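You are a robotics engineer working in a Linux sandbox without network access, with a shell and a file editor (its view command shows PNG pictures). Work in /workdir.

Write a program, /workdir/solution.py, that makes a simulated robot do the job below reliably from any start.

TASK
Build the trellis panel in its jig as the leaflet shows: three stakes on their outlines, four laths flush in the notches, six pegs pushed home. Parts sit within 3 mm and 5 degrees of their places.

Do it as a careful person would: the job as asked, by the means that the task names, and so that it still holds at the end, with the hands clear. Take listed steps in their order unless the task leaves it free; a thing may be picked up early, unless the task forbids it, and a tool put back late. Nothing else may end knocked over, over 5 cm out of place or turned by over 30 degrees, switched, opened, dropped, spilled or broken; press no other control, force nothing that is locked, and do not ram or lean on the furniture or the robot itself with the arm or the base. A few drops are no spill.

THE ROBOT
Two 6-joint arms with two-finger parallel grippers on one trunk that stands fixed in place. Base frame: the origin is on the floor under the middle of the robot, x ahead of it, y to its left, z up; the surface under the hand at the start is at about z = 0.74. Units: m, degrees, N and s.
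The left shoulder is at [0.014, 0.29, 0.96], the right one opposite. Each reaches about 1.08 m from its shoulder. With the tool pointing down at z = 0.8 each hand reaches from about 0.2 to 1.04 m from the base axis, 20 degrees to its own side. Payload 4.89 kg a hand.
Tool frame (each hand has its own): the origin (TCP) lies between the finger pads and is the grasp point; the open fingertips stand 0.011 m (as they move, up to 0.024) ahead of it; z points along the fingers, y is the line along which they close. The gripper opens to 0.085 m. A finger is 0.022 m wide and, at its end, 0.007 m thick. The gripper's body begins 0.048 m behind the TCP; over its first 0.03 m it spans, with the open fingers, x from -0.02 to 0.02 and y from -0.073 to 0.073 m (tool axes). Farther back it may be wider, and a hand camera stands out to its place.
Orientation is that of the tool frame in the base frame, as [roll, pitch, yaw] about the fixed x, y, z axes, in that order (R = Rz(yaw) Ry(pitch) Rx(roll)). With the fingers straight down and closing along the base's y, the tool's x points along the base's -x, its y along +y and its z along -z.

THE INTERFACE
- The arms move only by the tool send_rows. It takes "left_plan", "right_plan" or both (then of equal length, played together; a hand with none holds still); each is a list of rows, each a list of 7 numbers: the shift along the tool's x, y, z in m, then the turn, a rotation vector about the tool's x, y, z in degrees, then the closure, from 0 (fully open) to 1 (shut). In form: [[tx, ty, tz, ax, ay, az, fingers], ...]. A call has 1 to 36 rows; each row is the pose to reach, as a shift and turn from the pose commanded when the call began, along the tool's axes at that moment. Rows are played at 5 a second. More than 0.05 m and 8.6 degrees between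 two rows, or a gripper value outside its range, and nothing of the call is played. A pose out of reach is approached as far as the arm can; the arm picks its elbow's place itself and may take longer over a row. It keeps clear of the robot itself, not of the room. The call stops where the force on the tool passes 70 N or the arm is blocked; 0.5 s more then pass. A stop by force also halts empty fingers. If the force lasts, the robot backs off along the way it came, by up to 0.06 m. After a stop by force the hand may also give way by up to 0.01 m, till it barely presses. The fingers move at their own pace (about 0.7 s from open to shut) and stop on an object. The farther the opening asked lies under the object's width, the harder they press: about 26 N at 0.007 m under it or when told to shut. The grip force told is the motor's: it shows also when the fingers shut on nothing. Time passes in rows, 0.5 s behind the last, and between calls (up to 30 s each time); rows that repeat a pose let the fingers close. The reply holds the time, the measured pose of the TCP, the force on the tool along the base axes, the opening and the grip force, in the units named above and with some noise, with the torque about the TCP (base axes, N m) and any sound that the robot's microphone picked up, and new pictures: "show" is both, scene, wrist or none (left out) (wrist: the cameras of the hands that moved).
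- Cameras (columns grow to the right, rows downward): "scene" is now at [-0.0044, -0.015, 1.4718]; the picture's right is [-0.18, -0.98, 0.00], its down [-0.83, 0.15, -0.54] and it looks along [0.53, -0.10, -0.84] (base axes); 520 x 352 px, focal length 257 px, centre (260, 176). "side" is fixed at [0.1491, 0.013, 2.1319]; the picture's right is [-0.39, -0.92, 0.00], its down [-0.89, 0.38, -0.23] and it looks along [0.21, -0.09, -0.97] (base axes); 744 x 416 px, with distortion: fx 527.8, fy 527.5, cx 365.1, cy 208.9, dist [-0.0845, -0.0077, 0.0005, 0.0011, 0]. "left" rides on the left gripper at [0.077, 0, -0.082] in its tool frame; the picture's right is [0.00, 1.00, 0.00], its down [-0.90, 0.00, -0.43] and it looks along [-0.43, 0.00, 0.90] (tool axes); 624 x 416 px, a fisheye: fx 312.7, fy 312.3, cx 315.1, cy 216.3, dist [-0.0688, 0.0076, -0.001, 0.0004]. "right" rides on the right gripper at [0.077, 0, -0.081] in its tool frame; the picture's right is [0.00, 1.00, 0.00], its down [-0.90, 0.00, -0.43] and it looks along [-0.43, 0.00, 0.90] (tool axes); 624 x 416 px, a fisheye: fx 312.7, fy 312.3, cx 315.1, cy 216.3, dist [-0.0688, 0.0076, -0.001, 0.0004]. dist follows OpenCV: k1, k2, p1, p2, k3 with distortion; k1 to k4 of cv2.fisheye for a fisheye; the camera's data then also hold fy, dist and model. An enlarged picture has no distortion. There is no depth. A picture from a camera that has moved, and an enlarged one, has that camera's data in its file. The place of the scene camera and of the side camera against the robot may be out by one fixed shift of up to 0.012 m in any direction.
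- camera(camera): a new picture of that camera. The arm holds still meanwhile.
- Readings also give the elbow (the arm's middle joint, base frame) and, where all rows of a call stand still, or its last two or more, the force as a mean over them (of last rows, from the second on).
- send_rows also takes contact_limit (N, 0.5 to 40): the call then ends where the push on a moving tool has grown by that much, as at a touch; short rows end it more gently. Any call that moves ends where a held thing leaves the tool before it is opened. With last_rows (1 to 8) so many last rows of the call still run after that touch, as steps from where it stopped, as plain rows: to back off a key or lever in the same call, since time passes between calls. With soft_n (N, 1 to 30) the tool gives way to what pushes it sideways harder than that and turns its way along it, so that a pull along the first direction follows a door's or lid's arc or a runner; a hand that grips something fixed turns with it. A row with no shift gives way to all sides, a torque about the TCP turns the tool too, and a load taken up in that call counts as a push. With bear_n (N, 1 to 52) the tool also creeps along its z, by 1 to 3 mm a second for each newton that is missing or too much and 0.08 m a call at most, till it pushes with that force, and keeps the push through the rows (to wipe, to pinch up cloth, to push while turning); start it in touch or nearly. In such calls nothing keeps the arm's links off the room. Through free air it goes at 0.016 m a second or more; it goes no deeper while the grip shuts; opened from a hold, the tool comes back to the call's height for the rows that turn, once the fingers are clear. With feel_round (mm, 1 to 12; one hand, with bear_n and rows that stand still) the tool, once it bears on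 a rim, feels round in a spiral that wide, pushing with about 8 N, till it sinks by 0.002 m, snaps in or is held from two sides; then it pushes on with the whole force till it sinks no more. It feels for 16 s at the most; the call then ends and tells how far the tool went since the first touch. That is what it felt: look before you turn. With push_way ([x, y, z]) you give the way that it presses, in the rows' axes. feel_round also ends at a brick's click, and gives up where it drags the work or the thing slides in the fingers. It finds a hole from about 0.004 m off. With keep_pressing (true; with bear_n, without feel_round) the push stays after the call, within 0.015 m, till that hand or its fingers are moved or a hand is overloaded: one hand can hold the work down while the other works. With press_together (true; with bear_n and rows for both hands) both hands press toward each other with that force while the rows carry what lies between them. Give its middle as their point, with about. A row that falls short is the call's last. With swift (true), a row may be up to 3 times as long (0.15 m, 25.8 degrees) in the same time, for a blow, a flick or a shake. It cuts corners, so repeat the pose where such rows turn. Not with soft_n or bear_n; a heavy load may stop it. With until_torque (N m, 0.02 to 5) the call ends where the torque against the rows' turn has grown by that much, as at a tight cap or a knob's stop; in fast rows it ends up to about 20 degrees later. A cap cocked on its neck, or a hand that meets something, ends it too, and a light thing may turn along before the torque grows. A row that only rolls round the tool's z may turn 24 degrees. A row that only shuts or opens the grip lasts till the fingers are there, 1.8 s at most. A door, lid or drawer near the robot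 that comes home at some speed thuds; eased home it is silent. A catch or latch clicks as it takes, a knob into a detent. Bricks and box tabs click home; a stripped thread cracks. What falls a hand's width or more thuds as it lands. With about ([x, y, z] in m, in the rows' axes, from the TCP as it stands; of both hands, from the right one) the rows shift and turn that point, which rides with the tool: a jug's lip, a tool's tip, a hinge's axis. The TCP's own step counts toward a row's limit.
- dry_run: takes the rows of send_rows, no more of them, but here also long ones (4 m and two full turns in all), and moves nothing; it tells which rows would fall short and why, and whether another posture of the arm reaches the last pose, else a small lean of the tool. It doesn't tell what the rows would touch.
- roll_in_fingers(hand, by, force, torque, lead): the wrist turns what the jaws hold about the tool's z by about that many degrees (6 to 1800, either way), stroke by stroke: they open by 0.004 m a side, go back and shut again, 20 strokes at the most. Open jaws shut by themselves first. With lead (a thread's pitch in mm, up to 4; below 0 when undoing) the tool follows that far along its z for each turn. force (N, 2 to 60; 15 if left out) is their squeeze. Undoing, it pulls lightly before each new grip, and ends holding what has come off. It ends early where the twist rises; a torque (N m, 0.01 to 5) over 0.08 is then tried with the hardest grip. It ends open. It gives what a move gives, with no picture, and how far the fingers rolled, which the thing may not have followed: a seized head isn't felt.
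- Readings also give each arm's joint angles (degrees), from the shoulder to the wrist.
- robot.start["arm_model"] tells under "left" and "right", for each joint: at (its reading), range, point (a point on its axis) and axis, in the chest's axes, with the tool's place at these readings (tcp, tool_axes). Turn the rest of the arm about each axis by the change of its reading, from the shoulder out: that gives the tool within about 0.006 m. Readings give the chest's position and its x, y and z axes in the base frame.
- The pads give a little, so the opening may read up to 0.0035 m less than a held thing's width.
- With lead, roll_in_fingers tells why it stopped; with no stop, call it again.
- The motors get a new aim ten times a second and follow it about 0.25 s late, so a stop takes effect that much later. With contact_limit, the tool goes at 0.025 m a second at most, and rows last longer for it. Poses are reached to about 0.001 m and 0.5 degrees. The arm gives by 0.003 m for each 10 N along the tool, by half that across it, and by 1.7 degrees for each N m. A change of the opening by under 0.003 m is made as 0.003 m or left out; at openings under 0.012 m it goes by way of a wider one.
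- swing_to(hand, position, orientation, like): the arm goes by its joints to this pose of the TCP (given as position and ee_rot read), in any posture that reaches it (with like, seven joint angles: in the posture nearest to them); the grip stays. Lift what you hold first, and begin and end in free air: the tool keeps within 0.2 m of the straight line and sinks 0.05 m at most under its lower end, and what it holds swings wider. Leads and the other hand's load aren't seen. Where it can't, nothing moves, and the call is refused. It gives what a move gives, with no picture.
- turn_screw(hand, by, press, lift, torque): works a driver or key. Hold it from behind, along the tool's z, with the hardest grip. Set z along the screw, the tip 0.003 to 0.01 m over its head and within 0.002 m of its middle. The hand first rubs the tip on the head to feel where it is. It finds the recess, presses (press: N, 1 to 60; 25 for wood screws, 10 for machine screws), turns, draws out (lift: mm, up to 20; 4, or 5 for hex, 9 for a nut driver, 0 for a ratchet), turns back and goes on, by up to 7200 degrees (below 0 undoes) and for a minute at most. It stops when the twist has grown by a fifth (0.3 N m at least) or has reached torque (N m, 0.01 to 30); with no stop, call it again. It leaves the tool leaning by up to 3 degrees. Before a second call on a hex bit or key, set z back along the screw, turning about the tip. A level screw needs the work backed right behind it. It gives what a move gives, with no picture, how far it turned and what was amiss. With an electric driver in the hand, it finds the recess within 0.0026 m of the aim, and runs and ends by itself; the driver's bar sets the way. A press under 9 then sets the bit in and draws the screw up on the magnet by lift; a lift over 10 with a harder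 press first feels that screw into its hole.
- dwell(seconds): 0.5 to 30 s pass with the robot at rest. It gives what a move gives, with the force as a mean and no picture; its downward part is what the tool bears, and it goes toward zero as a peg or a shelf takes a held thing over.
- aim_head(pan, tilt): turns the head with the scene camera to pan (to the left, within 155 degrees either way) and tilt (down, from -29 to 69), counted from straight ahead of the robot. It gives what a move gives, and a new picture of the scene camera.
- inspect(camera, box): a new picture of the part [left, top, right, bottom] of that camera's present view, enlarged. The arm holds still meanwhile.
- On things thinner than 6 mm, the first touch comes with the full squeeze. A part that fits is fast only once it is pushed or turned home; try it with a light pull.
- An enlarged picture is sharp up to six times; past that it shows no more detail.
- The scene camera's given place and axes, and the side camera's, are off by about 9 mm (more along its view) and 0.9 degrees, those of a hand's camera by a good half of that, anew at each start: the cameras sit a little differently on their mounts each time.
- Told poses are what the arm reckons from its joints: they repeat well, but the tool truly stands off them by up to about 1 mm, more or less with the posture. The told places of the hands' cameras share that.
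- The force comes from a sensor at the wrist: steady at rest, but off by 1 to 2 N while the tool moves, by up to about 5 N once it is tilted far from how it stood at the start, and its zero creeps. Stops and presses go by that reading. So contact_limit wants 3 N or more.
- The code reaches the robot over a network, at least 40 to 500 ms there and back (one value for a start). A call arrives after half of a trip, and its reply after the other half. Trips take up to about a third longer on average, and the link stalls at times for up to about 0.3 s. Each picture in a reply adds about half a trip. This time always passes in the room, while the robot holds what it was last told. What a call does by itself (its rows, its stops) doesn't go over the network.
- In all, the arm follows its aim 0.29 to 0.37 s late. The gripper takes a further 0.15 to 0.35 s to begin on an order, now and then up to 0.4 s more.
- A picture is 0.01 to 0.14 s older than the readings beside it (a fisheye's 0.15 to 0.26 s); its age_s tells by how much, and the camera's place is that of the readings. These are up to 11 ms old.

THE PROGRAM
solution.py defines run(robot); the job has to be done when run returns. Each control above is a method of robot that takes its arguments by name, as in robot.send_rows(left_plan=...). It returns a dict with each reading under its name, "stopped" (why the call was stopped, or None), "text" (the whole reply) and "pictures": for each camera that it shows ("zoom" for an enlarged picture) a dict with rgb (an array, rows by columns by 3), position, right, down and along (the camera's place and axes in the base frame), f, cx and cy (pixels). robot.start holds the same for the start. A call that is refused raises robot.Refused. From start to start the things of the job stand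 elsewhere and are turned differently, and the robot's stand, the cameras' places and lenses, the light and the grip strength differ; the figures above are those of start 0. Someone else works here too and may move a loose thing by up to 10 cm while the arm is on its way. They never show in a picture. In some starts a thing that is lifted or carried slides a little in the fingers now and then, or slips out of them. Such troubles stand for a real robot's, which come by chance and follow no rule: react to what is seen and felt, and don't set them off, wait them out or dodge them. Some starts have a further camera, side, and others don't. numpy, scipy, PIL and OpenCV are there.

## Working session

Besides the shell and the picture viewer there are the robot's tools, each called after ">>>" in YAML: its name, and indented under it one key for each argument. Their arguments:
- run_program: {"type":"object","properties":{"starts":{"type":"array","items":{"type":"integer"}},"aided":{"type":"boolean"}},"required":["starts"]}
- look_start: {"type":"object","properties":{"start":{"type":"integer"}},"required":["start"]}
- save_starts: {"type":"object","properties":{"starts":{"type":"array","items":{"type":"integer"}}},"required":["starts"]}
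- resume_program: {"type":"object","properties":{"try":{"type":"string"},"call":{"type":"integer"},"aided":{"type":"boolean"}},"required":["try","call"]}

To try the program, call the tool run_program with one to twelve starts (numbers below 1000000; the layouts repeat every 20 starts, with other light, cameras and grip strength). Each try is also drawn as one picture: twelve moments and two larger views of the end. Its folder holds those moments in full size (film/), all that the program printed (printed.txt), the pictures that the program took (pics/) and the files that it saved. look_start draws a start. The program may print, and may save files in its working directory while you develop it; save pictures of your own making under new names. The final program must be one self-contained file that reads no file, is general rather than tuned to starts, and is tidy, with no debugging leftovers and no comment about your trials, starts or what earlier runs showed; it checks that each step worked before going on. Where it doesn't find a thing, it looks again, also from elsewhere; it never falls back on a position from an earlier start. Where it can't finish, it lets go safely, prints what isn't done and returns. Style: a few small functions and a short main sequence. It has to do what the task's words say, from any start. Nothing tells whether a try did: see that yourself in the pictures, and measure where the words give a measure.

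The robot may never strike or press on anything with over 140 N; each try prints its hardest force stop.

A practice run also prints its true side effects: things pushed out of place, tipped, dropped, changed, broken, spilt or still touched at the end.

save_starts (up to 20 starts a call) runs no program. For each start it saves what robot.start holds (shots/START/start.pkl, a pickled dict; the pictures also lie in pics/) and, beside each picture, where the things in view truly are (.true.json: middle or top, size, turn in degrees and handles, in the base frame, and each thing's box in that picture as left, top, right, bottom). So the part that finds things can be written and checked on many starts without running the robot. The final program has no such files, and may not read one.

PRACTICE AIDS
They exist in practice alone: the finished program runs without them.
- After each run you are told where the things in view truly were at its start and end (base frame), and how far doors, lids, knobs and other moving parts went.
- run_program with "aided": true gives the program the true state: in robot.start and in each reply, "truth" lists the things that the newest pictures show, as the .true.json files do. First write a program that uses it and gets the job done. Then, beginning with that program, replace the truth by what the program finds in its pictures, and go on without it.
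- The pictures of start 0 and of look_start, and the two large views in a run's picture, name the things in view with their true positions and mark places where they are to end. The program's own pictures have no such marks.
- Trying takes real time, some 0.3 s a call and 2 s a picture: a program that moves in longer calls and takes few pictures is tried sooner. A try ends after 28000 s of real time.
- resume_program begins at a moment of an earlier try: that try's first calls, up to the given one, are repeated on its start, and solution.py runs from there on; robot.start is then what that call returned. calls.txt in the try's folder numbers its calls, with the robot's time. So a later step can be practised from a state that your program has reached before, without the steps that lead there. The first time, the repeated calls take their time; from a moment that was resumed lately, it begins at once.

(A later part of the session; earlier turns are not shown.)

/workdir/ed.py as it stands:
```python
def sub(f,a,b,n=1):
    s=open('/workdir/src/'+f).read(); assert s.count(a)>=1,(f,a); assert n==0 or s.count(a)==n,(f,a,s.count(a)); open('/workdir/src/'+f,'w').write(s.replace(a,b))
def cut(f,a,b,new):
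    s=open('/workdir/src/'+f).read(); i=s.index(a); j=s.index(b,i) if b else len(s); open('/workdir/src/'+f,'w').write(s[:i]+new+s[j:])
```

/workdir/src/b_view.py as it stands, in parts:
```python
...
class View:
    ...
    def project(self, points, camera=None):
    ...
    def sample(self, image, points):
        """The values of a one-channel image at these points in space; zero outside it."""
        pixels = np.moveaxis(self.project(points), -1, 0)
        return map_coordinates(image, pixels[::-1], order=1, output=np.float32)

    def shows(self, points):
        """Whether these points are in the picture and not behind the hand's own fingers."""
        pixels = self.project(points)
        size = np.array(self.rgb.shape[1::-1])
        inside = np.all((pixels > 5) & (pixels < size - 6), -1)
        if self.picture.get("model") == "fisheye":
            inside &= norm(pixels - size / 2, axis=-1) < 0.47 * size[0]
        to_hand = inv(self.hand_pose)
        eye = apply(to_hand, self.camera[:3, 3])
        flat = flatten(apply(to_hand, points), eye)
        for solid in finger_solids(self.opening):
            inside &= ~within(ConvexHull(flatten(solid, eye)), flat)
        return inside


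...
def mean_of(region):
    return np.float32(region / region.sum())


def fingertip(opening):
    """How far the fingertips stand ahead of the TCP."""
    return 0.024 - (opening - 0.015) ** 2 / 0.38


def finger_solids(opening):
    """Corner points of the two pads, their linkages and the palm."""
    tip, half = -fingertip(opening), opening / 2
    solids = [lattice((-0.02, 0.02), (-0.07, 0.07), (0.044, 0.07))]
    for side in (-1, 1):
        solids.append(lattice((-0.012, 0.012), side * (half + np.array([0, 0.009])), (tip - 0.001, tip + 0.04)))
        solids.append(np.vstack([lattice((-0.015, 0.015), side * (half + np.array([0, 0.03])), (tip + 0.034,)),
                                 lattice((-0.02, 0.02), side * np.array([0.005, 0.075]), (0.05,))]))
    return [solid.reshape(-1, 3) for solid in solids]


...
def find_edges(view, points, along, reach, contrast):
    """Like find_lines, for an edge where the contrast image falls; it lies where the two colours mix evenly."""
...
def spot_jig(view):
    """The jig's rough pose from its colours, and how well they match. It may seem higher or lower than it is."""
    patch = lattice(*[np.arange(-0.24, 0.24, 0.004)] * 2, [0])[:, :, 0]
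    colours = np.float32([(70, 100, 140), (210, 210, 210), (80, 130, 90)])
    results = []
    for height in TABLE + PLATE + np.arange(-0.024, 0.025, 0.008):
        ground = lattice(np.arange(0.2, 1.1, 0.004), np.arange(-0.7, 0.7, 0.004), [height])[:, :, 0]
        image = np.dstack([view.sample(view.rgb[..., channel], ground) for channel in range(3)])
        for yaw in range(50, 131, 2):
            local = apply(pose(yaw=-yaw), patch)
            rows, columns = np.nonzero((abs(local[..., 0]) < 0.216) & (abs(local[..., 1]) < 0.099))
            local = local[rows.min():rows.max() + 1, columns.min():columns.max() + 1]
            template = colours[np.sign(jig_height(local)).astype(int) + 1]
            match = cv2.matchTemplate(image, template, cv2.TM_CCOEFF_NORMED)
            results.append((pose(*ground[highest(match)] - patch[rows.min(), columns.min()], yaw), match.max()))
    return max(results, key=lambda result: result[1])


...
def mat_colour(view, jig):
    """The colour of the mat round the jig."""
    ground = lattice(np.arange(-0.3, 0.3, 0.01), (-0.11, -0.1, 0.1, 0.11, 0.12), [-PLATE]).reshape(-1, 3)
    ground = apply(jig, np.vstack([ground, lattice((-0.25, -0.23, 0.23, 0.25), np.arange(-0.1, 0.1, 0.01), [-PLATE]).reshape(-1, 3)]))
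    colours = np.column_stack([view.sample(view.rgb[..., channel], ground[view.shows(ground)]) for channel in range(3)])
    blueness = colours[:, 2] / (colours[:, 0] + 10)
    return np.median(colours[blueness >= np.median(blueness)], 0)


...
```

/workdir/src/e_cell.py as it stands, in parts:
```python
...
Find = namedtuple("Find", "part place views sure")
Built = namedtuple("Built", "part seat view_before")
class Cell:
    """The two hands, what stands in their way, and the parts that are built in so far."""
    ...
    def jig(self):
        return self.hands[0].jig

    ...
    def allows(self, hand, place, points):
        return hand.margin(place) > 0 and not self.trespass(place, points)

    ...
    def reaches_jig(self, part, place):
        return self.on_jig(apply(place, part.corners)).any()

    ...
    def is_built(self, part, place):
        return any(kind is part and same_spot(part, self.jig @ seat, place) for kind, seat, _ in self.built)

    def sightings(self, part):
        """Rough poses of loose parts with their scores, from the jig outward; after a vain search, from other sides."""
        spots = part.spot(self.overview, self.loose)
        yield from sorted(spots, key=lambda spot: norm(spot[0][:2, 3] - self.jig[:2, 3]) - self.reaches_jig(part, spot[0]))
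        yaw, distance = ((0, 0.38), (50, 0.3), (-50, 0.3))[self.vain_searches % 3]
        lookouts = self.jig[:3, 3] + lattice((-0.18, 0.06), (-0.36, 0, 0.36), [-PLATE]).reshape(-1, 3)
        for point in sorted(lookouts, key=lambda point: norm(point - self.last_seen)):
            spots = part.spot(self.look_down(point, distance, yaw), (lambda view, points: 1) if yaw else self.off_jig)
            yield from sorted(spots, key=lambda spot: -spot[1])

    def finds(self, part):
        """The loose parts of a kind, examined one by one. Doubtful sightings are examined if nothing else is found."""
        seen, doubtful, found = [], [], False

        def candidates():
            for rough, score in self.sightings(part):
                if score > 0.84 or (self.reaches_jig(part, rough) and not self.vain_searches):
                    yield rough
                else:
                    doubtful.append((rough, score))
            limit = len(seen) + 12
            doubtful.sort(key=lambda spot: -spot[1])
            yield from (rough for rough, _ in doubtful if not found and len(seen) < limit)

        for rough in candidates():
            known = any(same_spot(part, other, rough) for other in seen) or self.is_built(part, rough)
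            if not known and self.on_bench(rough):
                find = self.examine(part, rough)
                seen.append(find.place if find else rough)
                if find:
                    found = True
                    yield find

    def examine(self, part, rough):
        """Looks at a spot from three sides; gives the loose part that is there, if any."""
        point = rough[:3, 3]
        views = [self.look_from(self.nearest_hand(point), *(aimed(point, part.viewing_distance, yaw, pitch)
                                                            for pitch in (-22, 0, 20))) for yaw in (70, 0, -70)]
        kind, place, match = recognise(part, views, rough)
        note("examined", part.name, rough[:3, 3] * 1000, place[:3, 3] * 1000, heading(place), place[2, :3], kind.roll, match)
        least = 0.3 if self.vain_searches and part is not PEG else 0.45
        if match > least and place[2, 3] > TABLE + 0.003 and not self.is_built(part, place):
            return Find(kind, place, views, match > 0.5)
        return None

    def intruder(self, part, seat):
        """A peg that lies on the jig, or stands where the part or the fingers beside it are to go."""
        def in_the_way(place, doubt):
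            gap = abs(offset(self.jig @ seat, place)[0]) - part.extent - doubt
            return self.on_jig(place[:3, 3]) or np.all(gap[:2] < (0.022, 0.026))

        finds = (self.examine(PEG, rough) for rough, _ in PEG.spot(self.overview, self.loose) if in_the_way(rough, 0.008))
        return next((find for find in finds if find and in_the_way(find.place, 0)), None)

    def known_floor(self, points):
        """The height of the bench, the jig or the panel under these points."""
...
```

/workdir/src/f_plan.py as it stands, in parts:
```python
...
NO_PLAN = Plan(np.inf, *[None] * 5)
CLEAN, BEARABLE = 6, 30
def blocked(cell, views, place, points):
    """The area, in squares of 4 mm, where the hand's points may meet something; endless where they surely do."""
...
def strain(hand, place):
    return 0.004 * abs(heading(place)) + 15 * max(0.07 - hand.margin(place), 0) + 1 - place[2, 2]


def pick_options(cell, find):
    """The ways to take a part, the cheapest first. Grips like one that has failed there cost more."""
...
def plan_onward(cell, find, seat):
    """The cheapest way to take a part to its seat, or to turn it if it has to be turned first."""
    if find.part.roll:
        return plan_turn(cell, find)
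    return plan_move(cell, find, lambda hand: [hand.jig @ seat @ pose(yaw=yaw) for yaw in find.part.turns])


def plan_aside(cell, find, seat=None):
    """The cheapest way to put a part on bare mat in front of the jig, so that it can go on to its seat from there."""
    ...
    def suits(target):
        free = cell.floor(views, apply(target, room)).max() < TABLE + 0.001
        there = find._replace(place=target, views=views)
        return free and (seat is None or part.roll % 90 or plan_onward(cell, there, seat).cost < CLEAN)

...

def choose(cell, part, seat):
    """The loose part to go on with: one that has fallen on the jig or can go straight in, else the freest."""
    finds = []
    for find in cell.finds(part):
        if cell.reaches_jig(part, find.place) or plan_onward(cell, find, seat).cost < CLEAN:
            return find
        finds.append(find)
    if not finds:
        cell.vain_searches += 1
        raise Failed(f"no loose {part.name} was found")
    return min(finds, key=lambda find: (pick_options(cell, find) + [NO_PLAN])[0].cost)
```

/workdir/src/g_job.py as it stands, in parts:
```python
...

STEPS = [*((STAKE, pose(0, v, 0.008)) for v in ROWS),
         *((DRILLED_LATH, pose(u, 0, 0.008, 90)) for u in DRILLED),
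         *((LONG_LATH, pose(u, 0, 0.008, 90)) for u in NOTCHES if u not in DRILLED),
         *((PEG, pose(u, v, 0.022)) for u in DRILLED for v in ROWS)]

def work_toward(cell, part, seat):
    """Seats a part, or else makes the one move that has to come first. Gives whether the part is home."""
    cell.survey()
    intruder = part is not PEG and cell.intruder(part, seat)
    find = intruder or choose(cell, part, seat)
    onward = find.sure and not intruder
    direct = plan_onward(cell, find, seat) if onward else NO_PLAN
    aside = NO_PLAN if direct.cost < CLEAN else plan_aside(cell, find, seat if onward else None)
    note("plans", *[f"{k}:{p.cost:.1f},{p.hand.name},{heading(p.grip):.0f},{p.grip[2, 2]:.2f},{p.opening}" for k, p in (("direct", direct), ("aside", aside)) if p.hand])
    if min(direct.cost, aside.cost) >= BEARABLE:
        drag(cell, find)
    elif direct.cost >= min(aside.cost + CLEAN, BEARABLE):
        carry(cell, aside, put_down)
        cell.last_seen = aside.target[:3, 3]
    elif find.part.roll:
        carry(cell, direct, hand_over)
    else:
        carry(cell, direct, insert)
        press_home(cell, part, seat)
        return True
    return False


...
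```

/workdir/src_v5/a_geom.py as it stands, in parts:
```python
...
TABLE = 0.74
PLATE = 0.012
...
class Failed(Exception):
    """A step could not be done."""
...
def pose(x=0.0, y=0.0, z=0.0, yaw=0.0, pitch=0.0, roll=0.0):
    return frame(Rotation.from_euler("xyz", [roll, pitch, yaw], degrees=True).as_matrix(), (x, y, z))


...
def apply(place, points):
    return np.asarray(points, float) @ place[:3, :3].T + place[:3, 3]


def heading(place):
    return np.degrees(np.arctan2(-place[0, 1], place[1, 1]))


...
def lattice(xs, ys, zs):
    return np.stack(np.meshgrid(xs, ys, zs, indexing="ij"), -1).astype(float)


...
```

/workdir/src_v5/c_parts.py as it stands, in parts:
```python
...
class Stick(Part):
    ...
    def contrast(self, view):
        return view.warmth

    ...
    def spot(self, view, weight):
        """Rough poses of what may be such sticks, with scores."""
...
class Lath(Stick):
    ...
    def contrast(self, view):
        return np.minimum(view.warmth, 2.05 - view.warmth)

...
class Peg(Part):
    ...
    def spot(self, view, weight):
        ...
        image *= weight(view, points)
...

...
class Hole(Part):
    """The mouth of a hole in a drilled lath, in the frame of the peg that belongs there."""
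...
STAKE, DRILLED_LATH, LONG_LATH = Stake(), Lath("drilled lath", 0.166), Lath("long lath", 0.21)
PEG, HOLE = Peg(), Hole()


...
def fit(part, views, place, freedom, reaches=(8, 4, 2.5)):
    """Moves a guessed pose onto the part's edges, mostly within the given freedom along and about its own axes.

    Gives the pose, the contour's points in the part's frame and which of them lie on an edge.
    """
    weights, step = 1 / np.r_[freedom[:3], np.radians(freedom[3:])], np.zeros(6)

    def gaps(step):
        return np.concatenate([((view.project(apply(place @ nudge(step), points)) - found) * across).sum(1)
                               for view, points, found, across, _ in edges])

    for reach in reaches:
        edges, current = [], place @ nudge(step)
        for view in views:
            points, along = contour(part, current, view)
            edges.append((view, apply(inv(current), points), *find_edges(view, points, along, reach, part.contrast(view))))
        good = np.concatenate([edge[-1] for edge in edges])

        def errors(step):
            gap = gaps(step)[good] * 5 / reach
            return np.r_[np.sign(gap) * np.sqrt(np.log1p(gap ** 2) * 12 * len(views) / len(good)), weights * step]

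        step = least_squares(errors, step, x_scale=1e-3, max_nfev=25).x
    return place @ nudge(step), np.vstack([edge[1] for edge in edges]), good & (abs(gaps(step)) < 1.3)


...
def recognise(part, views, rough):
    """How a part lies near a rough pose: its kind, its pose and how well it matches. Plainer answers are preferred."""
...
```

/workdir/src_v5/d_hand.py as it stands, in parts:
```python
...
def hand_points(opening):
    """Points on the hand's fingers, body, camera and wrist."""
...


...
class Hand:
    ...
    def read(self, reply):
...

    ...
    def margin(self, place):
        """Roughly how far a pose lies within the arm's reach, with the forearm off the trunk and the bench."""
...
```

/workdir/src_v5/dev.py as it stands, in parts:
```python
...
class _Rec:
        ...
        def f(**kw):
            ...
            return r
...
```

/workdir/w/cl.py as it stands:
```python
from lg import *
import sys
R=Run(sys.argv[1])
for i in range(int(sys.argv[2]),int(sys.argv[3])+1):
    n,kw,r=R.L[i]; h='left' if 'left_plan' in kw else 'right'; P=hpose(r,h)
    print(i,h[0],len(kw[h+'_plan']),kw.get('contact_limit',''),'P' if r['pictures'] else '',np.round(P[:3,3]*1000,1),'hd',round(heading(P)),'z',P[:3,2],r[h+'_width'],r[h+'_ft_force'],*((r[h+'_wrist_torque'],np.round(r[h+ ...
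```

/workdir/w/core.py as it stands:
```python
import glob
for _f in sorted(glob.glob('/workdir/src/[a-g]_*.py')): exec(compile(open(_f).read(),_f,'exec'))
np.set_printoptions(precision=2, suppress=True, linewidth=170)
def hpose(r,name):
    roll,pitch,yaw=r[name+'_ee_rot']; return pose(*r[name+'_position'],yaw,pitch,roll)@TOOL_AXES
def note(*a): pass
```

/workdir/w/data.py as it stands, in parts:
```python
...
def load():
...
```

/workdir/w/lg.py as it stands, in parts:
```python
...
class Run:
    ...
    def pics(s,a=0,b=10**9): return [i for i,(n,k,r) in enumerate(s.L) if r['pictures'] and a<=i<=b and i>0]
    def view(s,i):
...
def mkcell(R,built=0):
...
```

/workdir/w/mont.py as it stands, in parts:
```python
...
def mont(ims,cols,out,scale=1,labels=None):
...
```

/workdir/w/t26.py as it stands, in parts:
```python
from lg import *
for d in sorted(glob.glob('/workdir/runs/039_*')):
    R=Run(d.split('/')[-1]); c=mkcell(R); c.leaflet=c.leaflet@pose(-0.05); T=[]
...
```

```bash
cd /workdir/w; cat > t29.py <<'E'
from lg import *
import re
out=[]
for d in sorted(glob.glob('/workdir/runs/03[159]_*')+glob.glob('/workdir/runs/019_*')):
    cal=pickle.load(open(d+'/cal.pkl','rb'))
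    if cal['left'][1] is None: continue
    c=Cell.__new__(Cell); c.hands=[_ for _ in [type('H',(),{'jig':cal['left'][1]})]]; nb=0
    for l in open(d+'/notes.txt'):
        if ' pressed 8 ' in l and abs(float(l.split()[3]))<2: nb+=1
        if 'examined peg' not in l: continue
        x=[float(t) for t in re.findall(r'-?\d+\.?\d*(?:e-?\d+)?',l)]; m=x[-1]
        if m<0.3: continue
        row=np.array(x[8:11]); p=-np.degrees(np.arcsin(np.clip(row[0]/norm(row),-1,1))); r=np.degrees(np.arctan2(row[1],row[2])) if abs(row[0])<.995 else 0
        P=pose(0,0,0,0,p,r); P=pose(*np.array(x[4:7])/1000,x[7]-heading(P))@P
        n=min(nb//2,7) if nb<14 else min(nb-7,13)
        c.built=[Built(a,s,None) for a,s in STEPS[:n]]
        B=apply(P,PEG.corners); dep=B[:,2]-c.known_floor(B)
        out.append((m,d[14:17]+'_'+d[-2:],int(x[0]),np.int32(x[4:7]),round(1000*dep.min(),1),round(np.mean(dep<-0.003),2)))
out.sort(key=lambda o:o[0])
print(len(out))
for o in out:
    if (o[0]<0.6 and o[5]<0.1) or (o[0]>=0.58 and o[4]<-2.5): print(*o)
print('low ones rejected',sum(o[0]<0.6 and o[5]>=0.1 for o in out))
E
python t29.py | paste - - 
```

```text
472	0.304 035_74 1332 [682 105 761] -4.4 0.02
0.308 035_60 1310 [ 831 -413  761] 4.7 0.0	0.316 031_49 1340 [ 521 -108  762] -9.7 0.06
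0.321 035_60 1288 [ 839 -409  761] 0.1 0.0	0.327 035_74 1423 [ 550 -250  746] -0.5 0.0
0.329 035_60 1436 [ 587 -165  776] 8.5 0.0	0.333 035_74 1317 [686 -25 782] 11.4 0.0
0.346 035_69 675 [ 643 -106  776] 1.0 0.0	0.389 031_49 1492 [ 889 -357  753] 5.4 0.0
0.42 035_74 1003 [680 100 759] -12.3 0.02	0.421 035_60 1735 [ 521 -233  763] 2.8 0.0
0.434 035_60 1163 [ 521 -233  763] 2.7 0.0	0.453 031_49 1209 [ 906 -355  761] 2.5 0.0
0.476 039_93 60 [791  67 760] 0.0 0.0	0.525 019_33 56 [791  67 761] 0.3 0.0
0.595 019_39 57 [645 -43 761] 0.3 0.0	0.63 035_69 1244 [568 -54 758] -12.5 0.06
low ones rejected 110	
```

```bash
cd /workdir; cat > /tmp/e.py <<'E'
from ed import *
cut('e_cell.py','        least = 0.3 if','    def intruder','''        corners = apply(place, kind.corners)
        buried = np.mean(corners[:, 2] < self.known_floor(corners) - 0.003) > 0.1
        least = 0.6 if buried else 0.3 if self.vain_searches else 0.42
        return Find(kind, place, views, match > 0.5) if match > least and not self.is_built(part, place) else None

''')
sub('e_cell.py','''                if find:
                    found = True
                    yield find''','''                if find:
                    found |= find.sure
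                    yield find''')
cut('f_plan.py','def choose(cell',None,'''def choose(cell, part, seat):
    """The loose part to go on with: one that has fallen on the jig or can go straight in, else the freest."""
    finds, loose = [], sum(kind is part for kind, _ in STEPS) - sum(built.part is part for built in cell.built)
    for find in cell.finds(part):
        if find.sure and (cell.reaches_jig(part, find.place) or plan_onward(cell, find, seat).cost < CLEAN):
            return find
        finds.append(find)
        if sum(find.sure for find in finds) == loose:
            break
    if not finds:
        cell.vain_searches += 1
        raise Failed(f"no loose {part.name} was found")
    return min(finds, key=lambda find: (not find.sure, (pick_options(cell, find) + [NO_PLAN])[0].cost))
''')
s=open('src/g_job.py').read(); i=s.index('STEPS = ['); j=s.index('def work_toward'); steps=s[i:j].rstrip()+'\n'
cut('g_job.py','STEPS = [','def work_toward','')
sub('c_parts.py','PEG, HOLE = Peg(), Hole()\n','PEG, HOLE = Peg(), Hole()\n'+steps)
sub('f_plan.py','''    return 0.004 * abs(heading(place)) + 15 * max(0.07 - hand.margin(place), 0) + 1 - place[2, 2]''','''    """The cost of a pose that is turned, leans or lies near the end of the arm's reach."""
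    return 0.004 * abs(heading(place)) + 1 - place[2, 2] + np.interp(hand.margin(place), (0, 0.012, 0.07), (4, 0.9, 0))''')
E
PYTHONPATH=. python /tmp/e.py; sh mk.sh; cd w; cat > t30.py <<'E'
from lg import *
R=Run('039_start91'); c=mkcell(R,12); seat=STEPS[12][1]
V=[R.view(k) for k in R.pics(0,638)[-3:]]; k,pl,m=recognise(PEG,V,pose(.526,-.218,.754)); f=Find(k,pl,V,True)
c.look_down=lambda *a: R.view(705)
p=plan_aside(c,f,seat); print(p.cost,p.target[:3,3],heading(p.target))
q=plan_onward(c,f._replace(place=p.target,views=[R.view(705)]),seat); print(q.cost,q.hand.name,heading(q.grip),q.hand.margin(q.grip))
E
time python t30.py
```

```text
1.4643455767578015 [0.38 0.   0.75] 93.30116776683731
4.859842719107502 left 93.29954804083482 0.0023110703111853675
real	0m13.822s
user	0m13.935s
sys	0m0.084s
```

```bash
cd /workdir; cat > /tmp/e.py <<'E'
from ed import *
sub('f_plan.py','plan_onward(cell, there, seat).cost < CLEAN)','plan_onward(cell, there, seat).cost < CLEAN / 2)')
E
PYTHONPATH=. python /tmp/e.py; cd w; cat > t30.py <<'E'
from lg import *
import time
R=Run('039_start91'); 
V=[R.view(k) for k in R.pics(0,638)[-3:]]; k,pl,m=recognise(PEG,V,pose(.526,-.218,.754)); f=Find(k,pl,V,True)
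# other jig places, bare mat everywhere
for jx,jy in ((.548,.01),(.548,-.14),(.648,.06),(.698,-.14),(.748,-.04),(.748,.06)):
  for n in (7,9,12):
    c=mkcell(R,n); seat=STEPS[n][1]
    for h in c.hands: h.jig=pose(jx,jy,.752,90)
    c.leaflet=pose(jx+.14,jy,.74); c.middle=c.jig[:3,3]; c.floor=lambda views,p: c.known_floor(p); c.look_down=lambda *a: None
    g=f._replace(place=pose(jx-.548,jy-.1,0)@pl); t=time.time()
    p=plan_aside(c,g,seat)
    if p.hand is None: print(jx,jy,n,'none'); continue
    q=plan_onward(c,g._replace(place=p.target),seat); print(jx,jy,n,round(p.cost,1),p.target[:2,3],round(heading(p.target)),'|',round(q.cost,1),q.hand.name,round(heading(q.grip)),round(q.hand.margin(q.grip),3),'%.0fs'%(time.time()-t))
E
time python t30.py
```

```text
0.548 0.01 7 0.7 [0.38 0.  ] -87 | 2.2 right -87 0.02 10s
0.548 0.01 9 0.7 [0.38 0.  ] -87 | 2.2 right -87 0.02 11s
0.548 0.01 12 0.7 [0.38 0.  ] -87 | 2.6 right -87 0.02 11s
0.548 -0.14 7 0.6 [0.38 0.  ] -57 | 1.3 right -57 0.09 8s
0.548 -0.14 9 0.6 [0.38 0.  ] -57 | 1.3 right -57 0.09 11s
0.548 -0.14 12 0.6 [0.38 0.  ] -57 | 1.3 right -57 0.09 11s
0.648 0.06 7 0.6 [0.48 0.  ] 63 | 1.3 left 63 0.084 8s
0.648 0.06 9 0.6 [0.48 0.  ] 63 | 1.4 right 63 0.063 10s
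0.648 0.06 12 0.6 [0.48 0.  ] 63 | 1.3 left 63 0.084 11s
0.698 -0.14 7 0.6 [0.53 0.  ] 123 | 2.3 right 123 0.021 8s
0.698 -0.14 9 0.5 [0.53 0.  ] -147 | 2.8 left -147 0.018 9s
0.698 -0.14 12 0.5 [0.53 0.  ] -147 | 2.5 left -147 0.018 10s
0.748 -0.04 7 0.5 [0.58 0.  ] -147 | 3.0 left -147 0.013 7s
0.748 -0.04 9 0.5 [0.58 0.  ] -147 | 2.8 left -147 0.013 9s
0.748 -0.04 12 0.5 [0.58 0.  ] -147 | 2.6 left -147 0.013 11s
0.748 0.06 7 0.5 [0.58 0.  ] -147 | 2.6 left -147 0.013 9s
0.748 0.06 9 0.5 [0.58 0.  ] -147 | 2.6 left -147 0.013 8s
0.748 0.06 12 0.5 [0.58 0.  ] -147 | 2.6 left -147 0.013 9s
real	2m52.635s
user	2m52.346s
sys	0m0.109s
```

```bash
cd /workdir; awk '$1>=1045 && $1<=1120' runs/035_start69/notes.txt | cut -c1-130;  awk '$1>=1231 && $1<=1262' runs/035_start69/notes.txt | cut -c1-130; cd w; python cl.py 035_start69 1064 1070; python cl.py 035_start69 1091 1092; cat > t31.py <<'E'
from lg import *
R=Run('035_start69'); K=R.pics(1050,1095); print(K)
ims=[]
for k in K:
    v=R.view(k)
    if v.hand_pose[2,3]<.83 and v.opening<.06:
        kk=[j for j in range(k,k+9) if 'contact_limit' in R.L[j][1]][0]; P=hpose(R.L[kk][2],v.name); w=R.L[kk][2][v.name+'_width']
        im=v.picture['rgb'].copy(); im=cv2.resize(im,None,fx=3,fy=3,interpolation=cv2.INTER_CUBIC)
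        for s in (-1,1):
            q=v.project(apply(P,[(-.011,s*w/2,-fingertip(w)),(.011,s*w/2,-fingertip(w)),(.011,s*(w/2+.007),-fingertip(w)),(-.011,s*(w/2+.007),-fingertip(w))]))
            cv2.polylines(im,[np.int32((q+.5)*3)],True,(255,0,0),1)
        c=np.int32(v.project(apply(P,(0,0,-.024)))*3); ims.append(im[max(c[1]-250,0):c[1]+250,c[0]-300:c[0]+300]); print(kk,apply(P,(0,0,-fingertip(w))))
mont(ims,4,'a.png',1,['a','b','c'][:len(ims)])
E
python t31.py
```

```text
1045 drag [-10.39   6.     0.  ] -0.0
1058 examined peg [569.54 -57.42 754.  ] [570.62 -60.12 759.08] -85.509 [-1.  0.  0.] 0 0.987
1062 plans aside:5.0,left,-0,1.00,0.033
1065 hover 0.848
1071 FAILED the left hand meets something above the peg
1081 examined peg [571.04 -57.57 754.  ] [570.68 -60.16 758.67] -85.659 [-1.  0.  0.] 0 0.923
1085 plans aside:17.0,left,-0,1.00,0.033
1088 hover 0.891
1094 FAILED the left hand meets something above the peg
1104 examined peg [570.39 -57.5  754.  ] [570.69 -60.06 758.98] -85.642 [-1.   -0.    0.01] 0 1.0
1108 plans aside:29.0,left,-0,1.00,0.033
1111 hover 0.957
1117 FAILED the left hand meets something above the peg
1231 drag [2.5  4.33 0.  ] -40.0
1244 examined peg [569.05 -54.1  754.  ] [568.39 -54.05 758.18] -155.412 [-1.    0.04  0.01] 0 0.63
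1248 plans aside:1.4,left,25,1.00,0.019
1251 hover 0.818
1257 grip 0.001 0.013 28.0
1064 l 3   [570.2 -53.3 827.9] hd 0 z [ 0. -0.  1.] 0.0327 [0.3, 0.0, -0.2] 
1065 l 2  P [570.2 -53.3 827.9] hd 0 z [ 0. -0.  1.] 0.0327 [0.6, 0.4, -0.2] 
1066 l 4   [570.3 -53.  797.5] hd 0 z [ 0. -0.  1.] 0.0327 [0.1, -0.1, 0.5] 
1067 l 3   [570.3 -53.  797.6] hd 0 z [ 0. -0.  1.] 0.0327 [0.3, -0.2, 0.4] 
1068 l 3   [569.6 -53.3 797.6] hd 0 z [-0.01  0.01  1.  ] 0.0327 [0.4, -0.4, 0.0] 
1069 l 3   [570.4 -52.7 797.7] hd 0 z [0. 0. 1.] 0.0327 [0.3, -0.3, 0.3] 
1070 l 7 4.0  [569.6 -52.7 785.2] hd 0 z [0. 0. 1.] 0.0327 [0.4, 0.3, 1.1] row 7 (
1091 l 3   [570.  -53.6 796.7] hd 0 z [-0.    0.01  1.  ] 0.0337 [0.6, -0.3, 0.1] 
1092 l 3   [570.1 -52.8 796.7] hd 0 z [-0. -0.  1.] 0.0337 [0.5, 0.0, -0.2] 
[1052, 1054, 1056, 1058, 1062, 1065, 1075, 1077, 1079, 1081, 1085, 1088]
1070 [ 0.57 -0.05  0.76]
1093 [ 0.57 -0.05  0.76]
```

View /workdir/w/a.png

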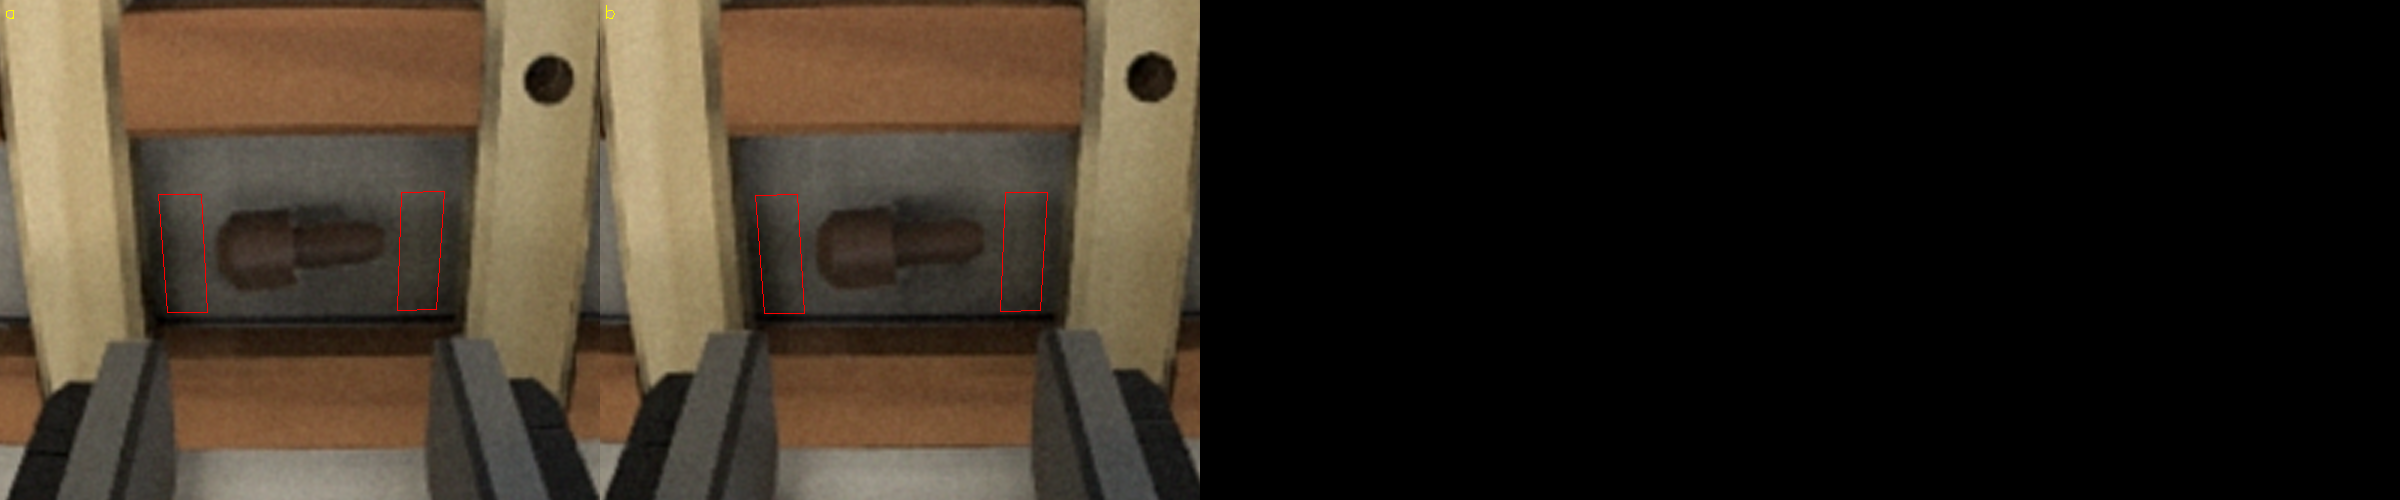

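```bash
cd /workdir/w; cat > t32.py <<'E'
from lg import *
ims=[]
for run,k in (('039_start83',12),('035_start69',1065)):
    R=Run(run); v=R.view(k); w=v.opening
    # rectify onto the plane x=-0.011 of the hand: columns = y outward from the pad, rows = height over the tip
    for s in (-1,1):
        P=lattice([-.011],s*(w/2+np.arange(-.005,.04,.0001)),-fingertip(w)+np.arange(.045,-.005,-.0001))[0].transpose(1,0,2)
        im=np.dstack([v.sample(v.rgb[...,c],apply(v.hand_pose,P)) for c in range(3)]); im=np.uint8(np.clip(255*(im/255)**.55,0,255)).copy()
        for g in range(0,500,50): cv2.line(im,(g,0),(g,500),(255,0,0) if g==50 else (0,160,0),1); cv2.line(im,(0,g),(450,g),(255,0,0) if g==450 else (0,160,0),1)
        ims.append(im)
mont(ims,4,'a.png',1,list('abcd'))
E
python t32.py
```

```text
(no output)
```

View /workdir/w/a.png

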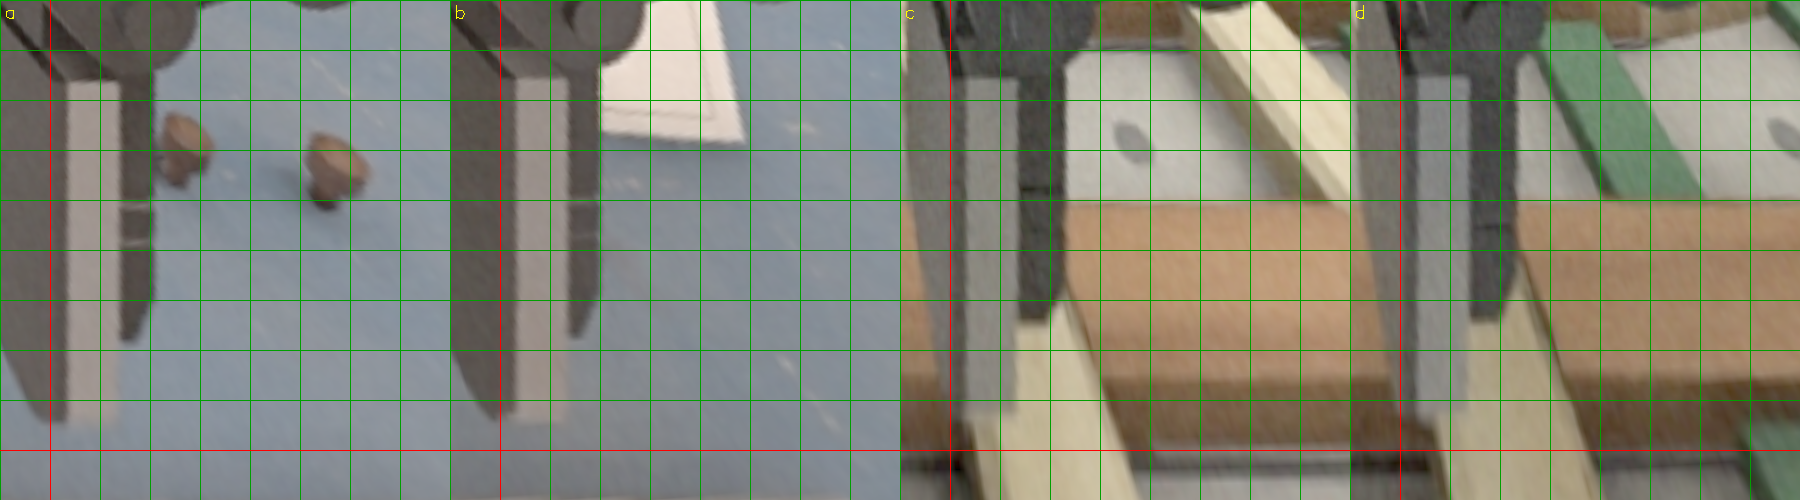

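```bash
cd /workdir/w; cat > t33.py <<'E'
from lg import *
import re,sys,core
old=core.finger_solids
def new(opening):
    tip, half = -fingertip(opening), opening / 2
    return old(opening)+[lattice((-0.009, 0.009), side * (half + np.array([0, 0.012])), (tip + 0.004, tip + 0.04)).reshape(-1,3) for side in (-1,1)]
for d in sorted(glob.glob('/workdir/runs/039_*'))[int(sys.argv[1]):9:2]:
    R=Run(d.split('/')[-1]); N=open(d+'/notes.txt').read().split('\n'); out=[]
    for l in N:
        m=re.match(r'(\d+) examined (stake|drilled lath|long lath|peg) ',l)
        if not m: continue
        x=[float(t) for t in re.findall(r'-?\d+\.?\d*',l)]
        if x[-1]<.45 or x[-2]!=0 or x[6]>762 or x[10]<.99: continue
        part={p.name:p for p,_ in STEPS}[m[2]]; V=[R.view(k) for k in R.pics(0,int(m[1]))[-3:]]
        f=Find(part,pose(*np.array(x[4:7])/1000,x[7]),V,True); c=mkcell(R,0); r=[]
        for fs in (old,new):
            core.finger_solids=fs; hand_points.cache_clear(); o=pick_options(c,f); r.append((round(float(o[0].cost),1),o[0].opening) if o else None)
        core.finger_solids=old
        if r[0]!=r[1]: out.append(f'{m[1]}{m[2][0]} {r[0]}->{r[1]}')
    print(d[-2:],'; '.join(out).replace('np.float64',''),flush=True)
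E
OMP_NUM_THREADS=1 python t33.py 0 > /tmp/o0 & OMP_NUM_THREADS=1 python t33.py 1 > /tmp/o1; wait; cat /tmp/o0 /tmp/o1
```

```text
81 702p (0.0, (0.026))->(0.1, (0.026))
85 
87 163p (0.0, (0.026))->(0.2, (0.025))
91 
93 60p (3.3, (0.026))->(3.6, (0.025))
83 459p (0.0, (0.026))->(0.1, (0.025))
86 136s (19.4, (0.032))->(26.4, (0.032)); 169s (19.4, (0.032))->(26.4, (0.032)); 228p (0.4, (0.026))->(1.4, (0.019)); 261s (19.4, (0.032))->(26.4, (0.032)); 720p (0.0, (0.026))->(0.1, (0.026))
88 
92 112s (0.4, (0.032))->(4.8, (0.032))
```

```bash
cd /workdir; cat > /tmp/e.py <<'E'
from ed import *
sub('b_view.py','''    """Corner points of the two pads, their linkages and the palm."""''','''    """Corner points of the palm and of the two fingers' pads, backs and linkages."""''')
sub('b_view.py','''        solids.append(lattice((-0.012, 0.012), side * (half + np.array([0, 0.009])), (tip - 0.001, tip + 0.04)))
        solids.append(np.vstack([lattice((-0.015, 0.015), side * (half + np.array([0, 0.03])), (tip + 0.034,)),
                                 lattice((-0.02, 0.02), side * np.array([0.005, 0.075]), (0.05,))]))
''','''        solids += [lattice((-0.012, 0.012), (side * half, side * (half + 0.009)), (tip - 0.001, tip + 0.04)),
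                   lattice((-0.009, 0.009), (side * half, side * (half + 0.012)), (tip + 0.004, tip + 0.04)),
                   np.vstack([lattice((-0.015, 0.015), (side * half, side * (half + 0.03)), (tip + 0.034,)),
                              lattice((-0.02, 0.02), (side * 0.005, side * 0.075), (0.05,))])]
''')
sub('c_parts.py','''        good = np.concatenate([edge[-1] for edge in edges])

''','''        good = np.concatenate([edge[-1] for edge in edges])
        if not good.any():
            return current, np.zeros((1, 3)), np.zeros(1, bool)

''')
E
PYTHONPATH=. python /tmp/e.py; grep -hv '^ *note(' src/[a-g]_*.py | awk 'length>120{print length": "$0}'
```

```text
123:     return np.mean([map_coordinates(image, np.moveaxis(track + k * tangent, -1, 0)[::-1], order=1) for k in (-1, 0, 1)], 0)
127:         step = least_squares(errors, step, loss="soft_l1" if reach > 4 else "cauchy", f_scale=0.5, x_scale=1e-3, max_nfev=40).x
134:     ground = apply(jig, np.vstack([ground, lattice((-0.25, -0.23, 0.23, 0.25), np.arange(-0.1, 0.1, 0.01), [-PLATE]).reshape(-1, 3)]))
124:         score = behind * cv2.filter2D(image, -1, mean_of(face) - mean_of(~face & (abs(back) < 0.024) & (abs(aside) < 0.25)))
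124:         point = [(x, y, z) for x, half in ((0.1525, 0.0075), (0.18, 0.002)) for y in (-half, half) for z in (-0.008, 0.008)]
127:             grips += [(pose(*head - 0.007 * axis, yaw, pitch) @ pose(along, 0, 0.0185), 4 + abs(pitch) / 10 + 200 * abs(along))
123:             edges.append((view, apply(inv(current), points), *find_edges(view, points, along, reach, part.contrast(view))))
122:         return np.degrees(np.arctan2(y, x) + np.copysign(np.arcsin(0.134 / max(np.hypot(x, y), 0.134)), self.shoulder[1]))
127:         return min(0.8 - stretch, 3 * (stretch - 0.16), (160 - abs(twist)) / 200, (53 - across) / 200, wrist[2] - TABLE - 0.11)
121:         """Where the overview may show a loose part: off the jig, or where it has changed since the last part went in."""
123:         yield from sorted(spots, key=lambda spot: norm(spot[0][:2, 3] - self.jig[:2, 3]) - self.reaches_jig(part, spot[0]))
122:         finds = (self.examine(PEG, rough) for rough, _ in PEG.spot(self.overview, self.loose) if in_the_way(rough, 0.008))
121:     """The cheapest way to hold up a stick that lies on another face, so that the other hand can turn and put it back."""
121:     costs = [blocked(cell, views, goal, points) if cell.allows(hand, goal, points) else np.inf for hand, goal in options]
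```

```bash
cd /workdir; cat > /tmp/e.py <<'E'
from ed import *
sub('b_view.py','''    return np.mean([map_coordinates(image, np.moveaxis(track + k * tangent, -1, 0)[::-1], order=1) for k in (-1, 0, 1)], 0)
''','''    tracks = [np.moveaxis(track + k * tangent, -1, 0)[::-1] for k in (-1, 0, 1)]
    return np.mean([map_coordinates(image, track, order=1) for track in tracks], 0)
''')
sub('b_view.py','''        step = least_squares(errors, step, loss="soft_l1" if reach > 4 else "cauchy", f_scale=0.5, x_scale=1e-3, max_nfev=40).x
''','''        loss = "soft_l1" if reach > 4 else "cauchy"
        step = least_squares(errors, step, loss=loss, f_scale=0.5, x_scale=1e-3, max_nfev=40).x
''')
cut('b_view.py','    ground = lattice(np.arange(-0.3, 0.3, 0.01), (-0.11','    blueness','''    sides = lattice(np.arange(-0.3, 0.3, 0.01), (-0.11, -0.1, 0.1, 0.11, 0.12), [-PLATE])
    ends = lattice((-0.25, -0.23, 0.23, 0.25), np.arange(-0.1, 0.1, 0.01), [-PLATE])
    ground = apply(jig, np.vstack([sides.reshape(-1, 3), ends.reshape(-1, 3)]))
    colours = view.colours(ground[view.shows(ground)])
''')
sub('b_view.py','''        image = np.dstack([view.sample(view.rgb[..., channel], ground) for channel in range(3)])
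''','''        image = view.colours(ground)
''')
sub('b_view.py','''    def shows(self, points):''','''    def colours(self, points):
        return np.stack([self.sample(self.rgb[..., channel], points) for channel in range(3)], -1)

    def shows(self, points):''')
sub('b_view.py','''        score = behind * cv2.filter2D(image, -1, mean_of(face) - mean_of(~face & (abs(back) < 0.024) & (abs(aside) < 0.25)))
''','''        surround = ~face & (abs(back) < 0.024) & (abs(aside) < 0.25)
        score = behind * cv2.filter2D(image, -1, mean_of(face) - mean_of(surround))
''')
sub('c_parts.py','''        point = [(x, y, z) for x, half in ((0.1525, 0.0075), (0.18, 0.002)) for y in (-half, half) for z in (-0.008, 0.008)]
''','''        taper = ((0.1525, 0.0075), (0.18, 0.002))
        point = [(x, y, z) for x, half in taper for y in (-half, half) for z in (-0.008, 0.008)]
''')
sub('c_parts.py','''            grips += [(pose(*head - 0.007 * axis, yaw, pitch) @ pose(along, 0, 0.0185), 4 + abs(pitch) / 10 + 200 * abs(along))
''','''            middle = head - 0.007 * axis
            grips += [(pose(*middle, yaw, pitch) @ pose(along, 0, 0.0185), 4 + abs(pitch) / 10 + 200 * abs(along))
''')
sub('c_parts.py','''            edges.append((view, apply(inv(current), points), *find_edges(view, points, along, reach, part.contrast(view))))
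''','''            found = find_edges(view, points, along, reach, part.contrast(view))
            edges.append((view, apply(inv(current), points), *found))
''')
sub('d_hand.py','''        return np.degrees(np.arctan2(y, x) + np.copysign(np.arcsin(0.134 / max(np.hypot(x, y), 0.134)), self.shoulder[1]))
''','''        skew = np.arcsin(0.134 / max(np.hypot(x, y), 0.134))
        return np.degrees(np.arctan2(y, x) + np.copysign(skew, self.shoulder[1]))
''')
sub('d_hand.py','''        return min(0.8 - stretch, 3 * (stretch - 0.16), (160 - abs(twist)) / 200, (53 - across) / 200, wrist[2] - TABLE - 0.11)
''','''        return min(0.8 - stretch, 3 * (stretch - 0.16), (160 - abs(twist)) / 200, (53 - across) / 200,
                   wrist[2] - TABLE - 0.11)
''')
sub('e_cell.py','''"""Where the overview may show a loose part: off the jig, or where it has changed since the last part went in."""''','''"""Where the overview may show a loose part: off the jig, or where it changed since the last part went in."""''')
sub('e_cell.py','''        spots = part.spot(self.overview, self.loose)
        yield from sorted(spots, key=lambda spot: norm(spot[0][:2, 3] - self.jig[:2, 3]) - self.reaches_jig(part, spot[0]))
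''','''        yield from sorted(part.spot(self.overview, self.loose),
                          key=lambda spot: norm((spot[0] - self.jig)[:2, 3]) - self.reaches_jig(part, spot[0]))
''')
sub('e_cell.py','''        finds = (self.examine(PEG, rough) for rough, _ in PEG.spot(self.overview, self.loose) if in_the_way(rough, 0.008))
''','''        spots = PEG.spot(self.overview, self.loose)
        finds = (self.examine(PEG, rough) for rough, _ in spots if in_the_way(rough, 0.008))
''')
sub('f_plan.py','''"""The cheapest way to hold up a stick that lies on another face, so that the other hand can turn and put it back."""''','''"""The cheapest way to hold up a stick that lies on a wrong face, for the other hand to turn and put back."""''')
sub('g_job.py','''    costs = [blocked(cell, views, goal, points) if cell.allows(hand, goal, points) else np.inf for hand, goal in options]
''','''    costs = [blocked(cell, views, goal, points) if cell.allows(hand, goal, points) else np.inf
             for hand, goal in options]
''')
E
PYTHONPATH=. python /tmp/e.py; grep -hv '^ *note(' src/[a-g]_*.py | awk 'length>120{print length": "$0}'; sh mk.sh; cd w; python t18.py 2>&1 | cut -c1-110 | tail -15
```

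```text
Traceback (most recent call last):
  File "/workdir/w/t18.py", line 4, in <module>
    k,pl,mt=recognise(part,V,pose(r[0]/1000,r[1]/1000,.748,r[2])); c=mkcell(R,{STAKE:1,DRILLED_LATH:4,LONG_LAT
                                                                                                              
TypeError: Find.__new__() missing 1 required positional argument: 'sure'
```

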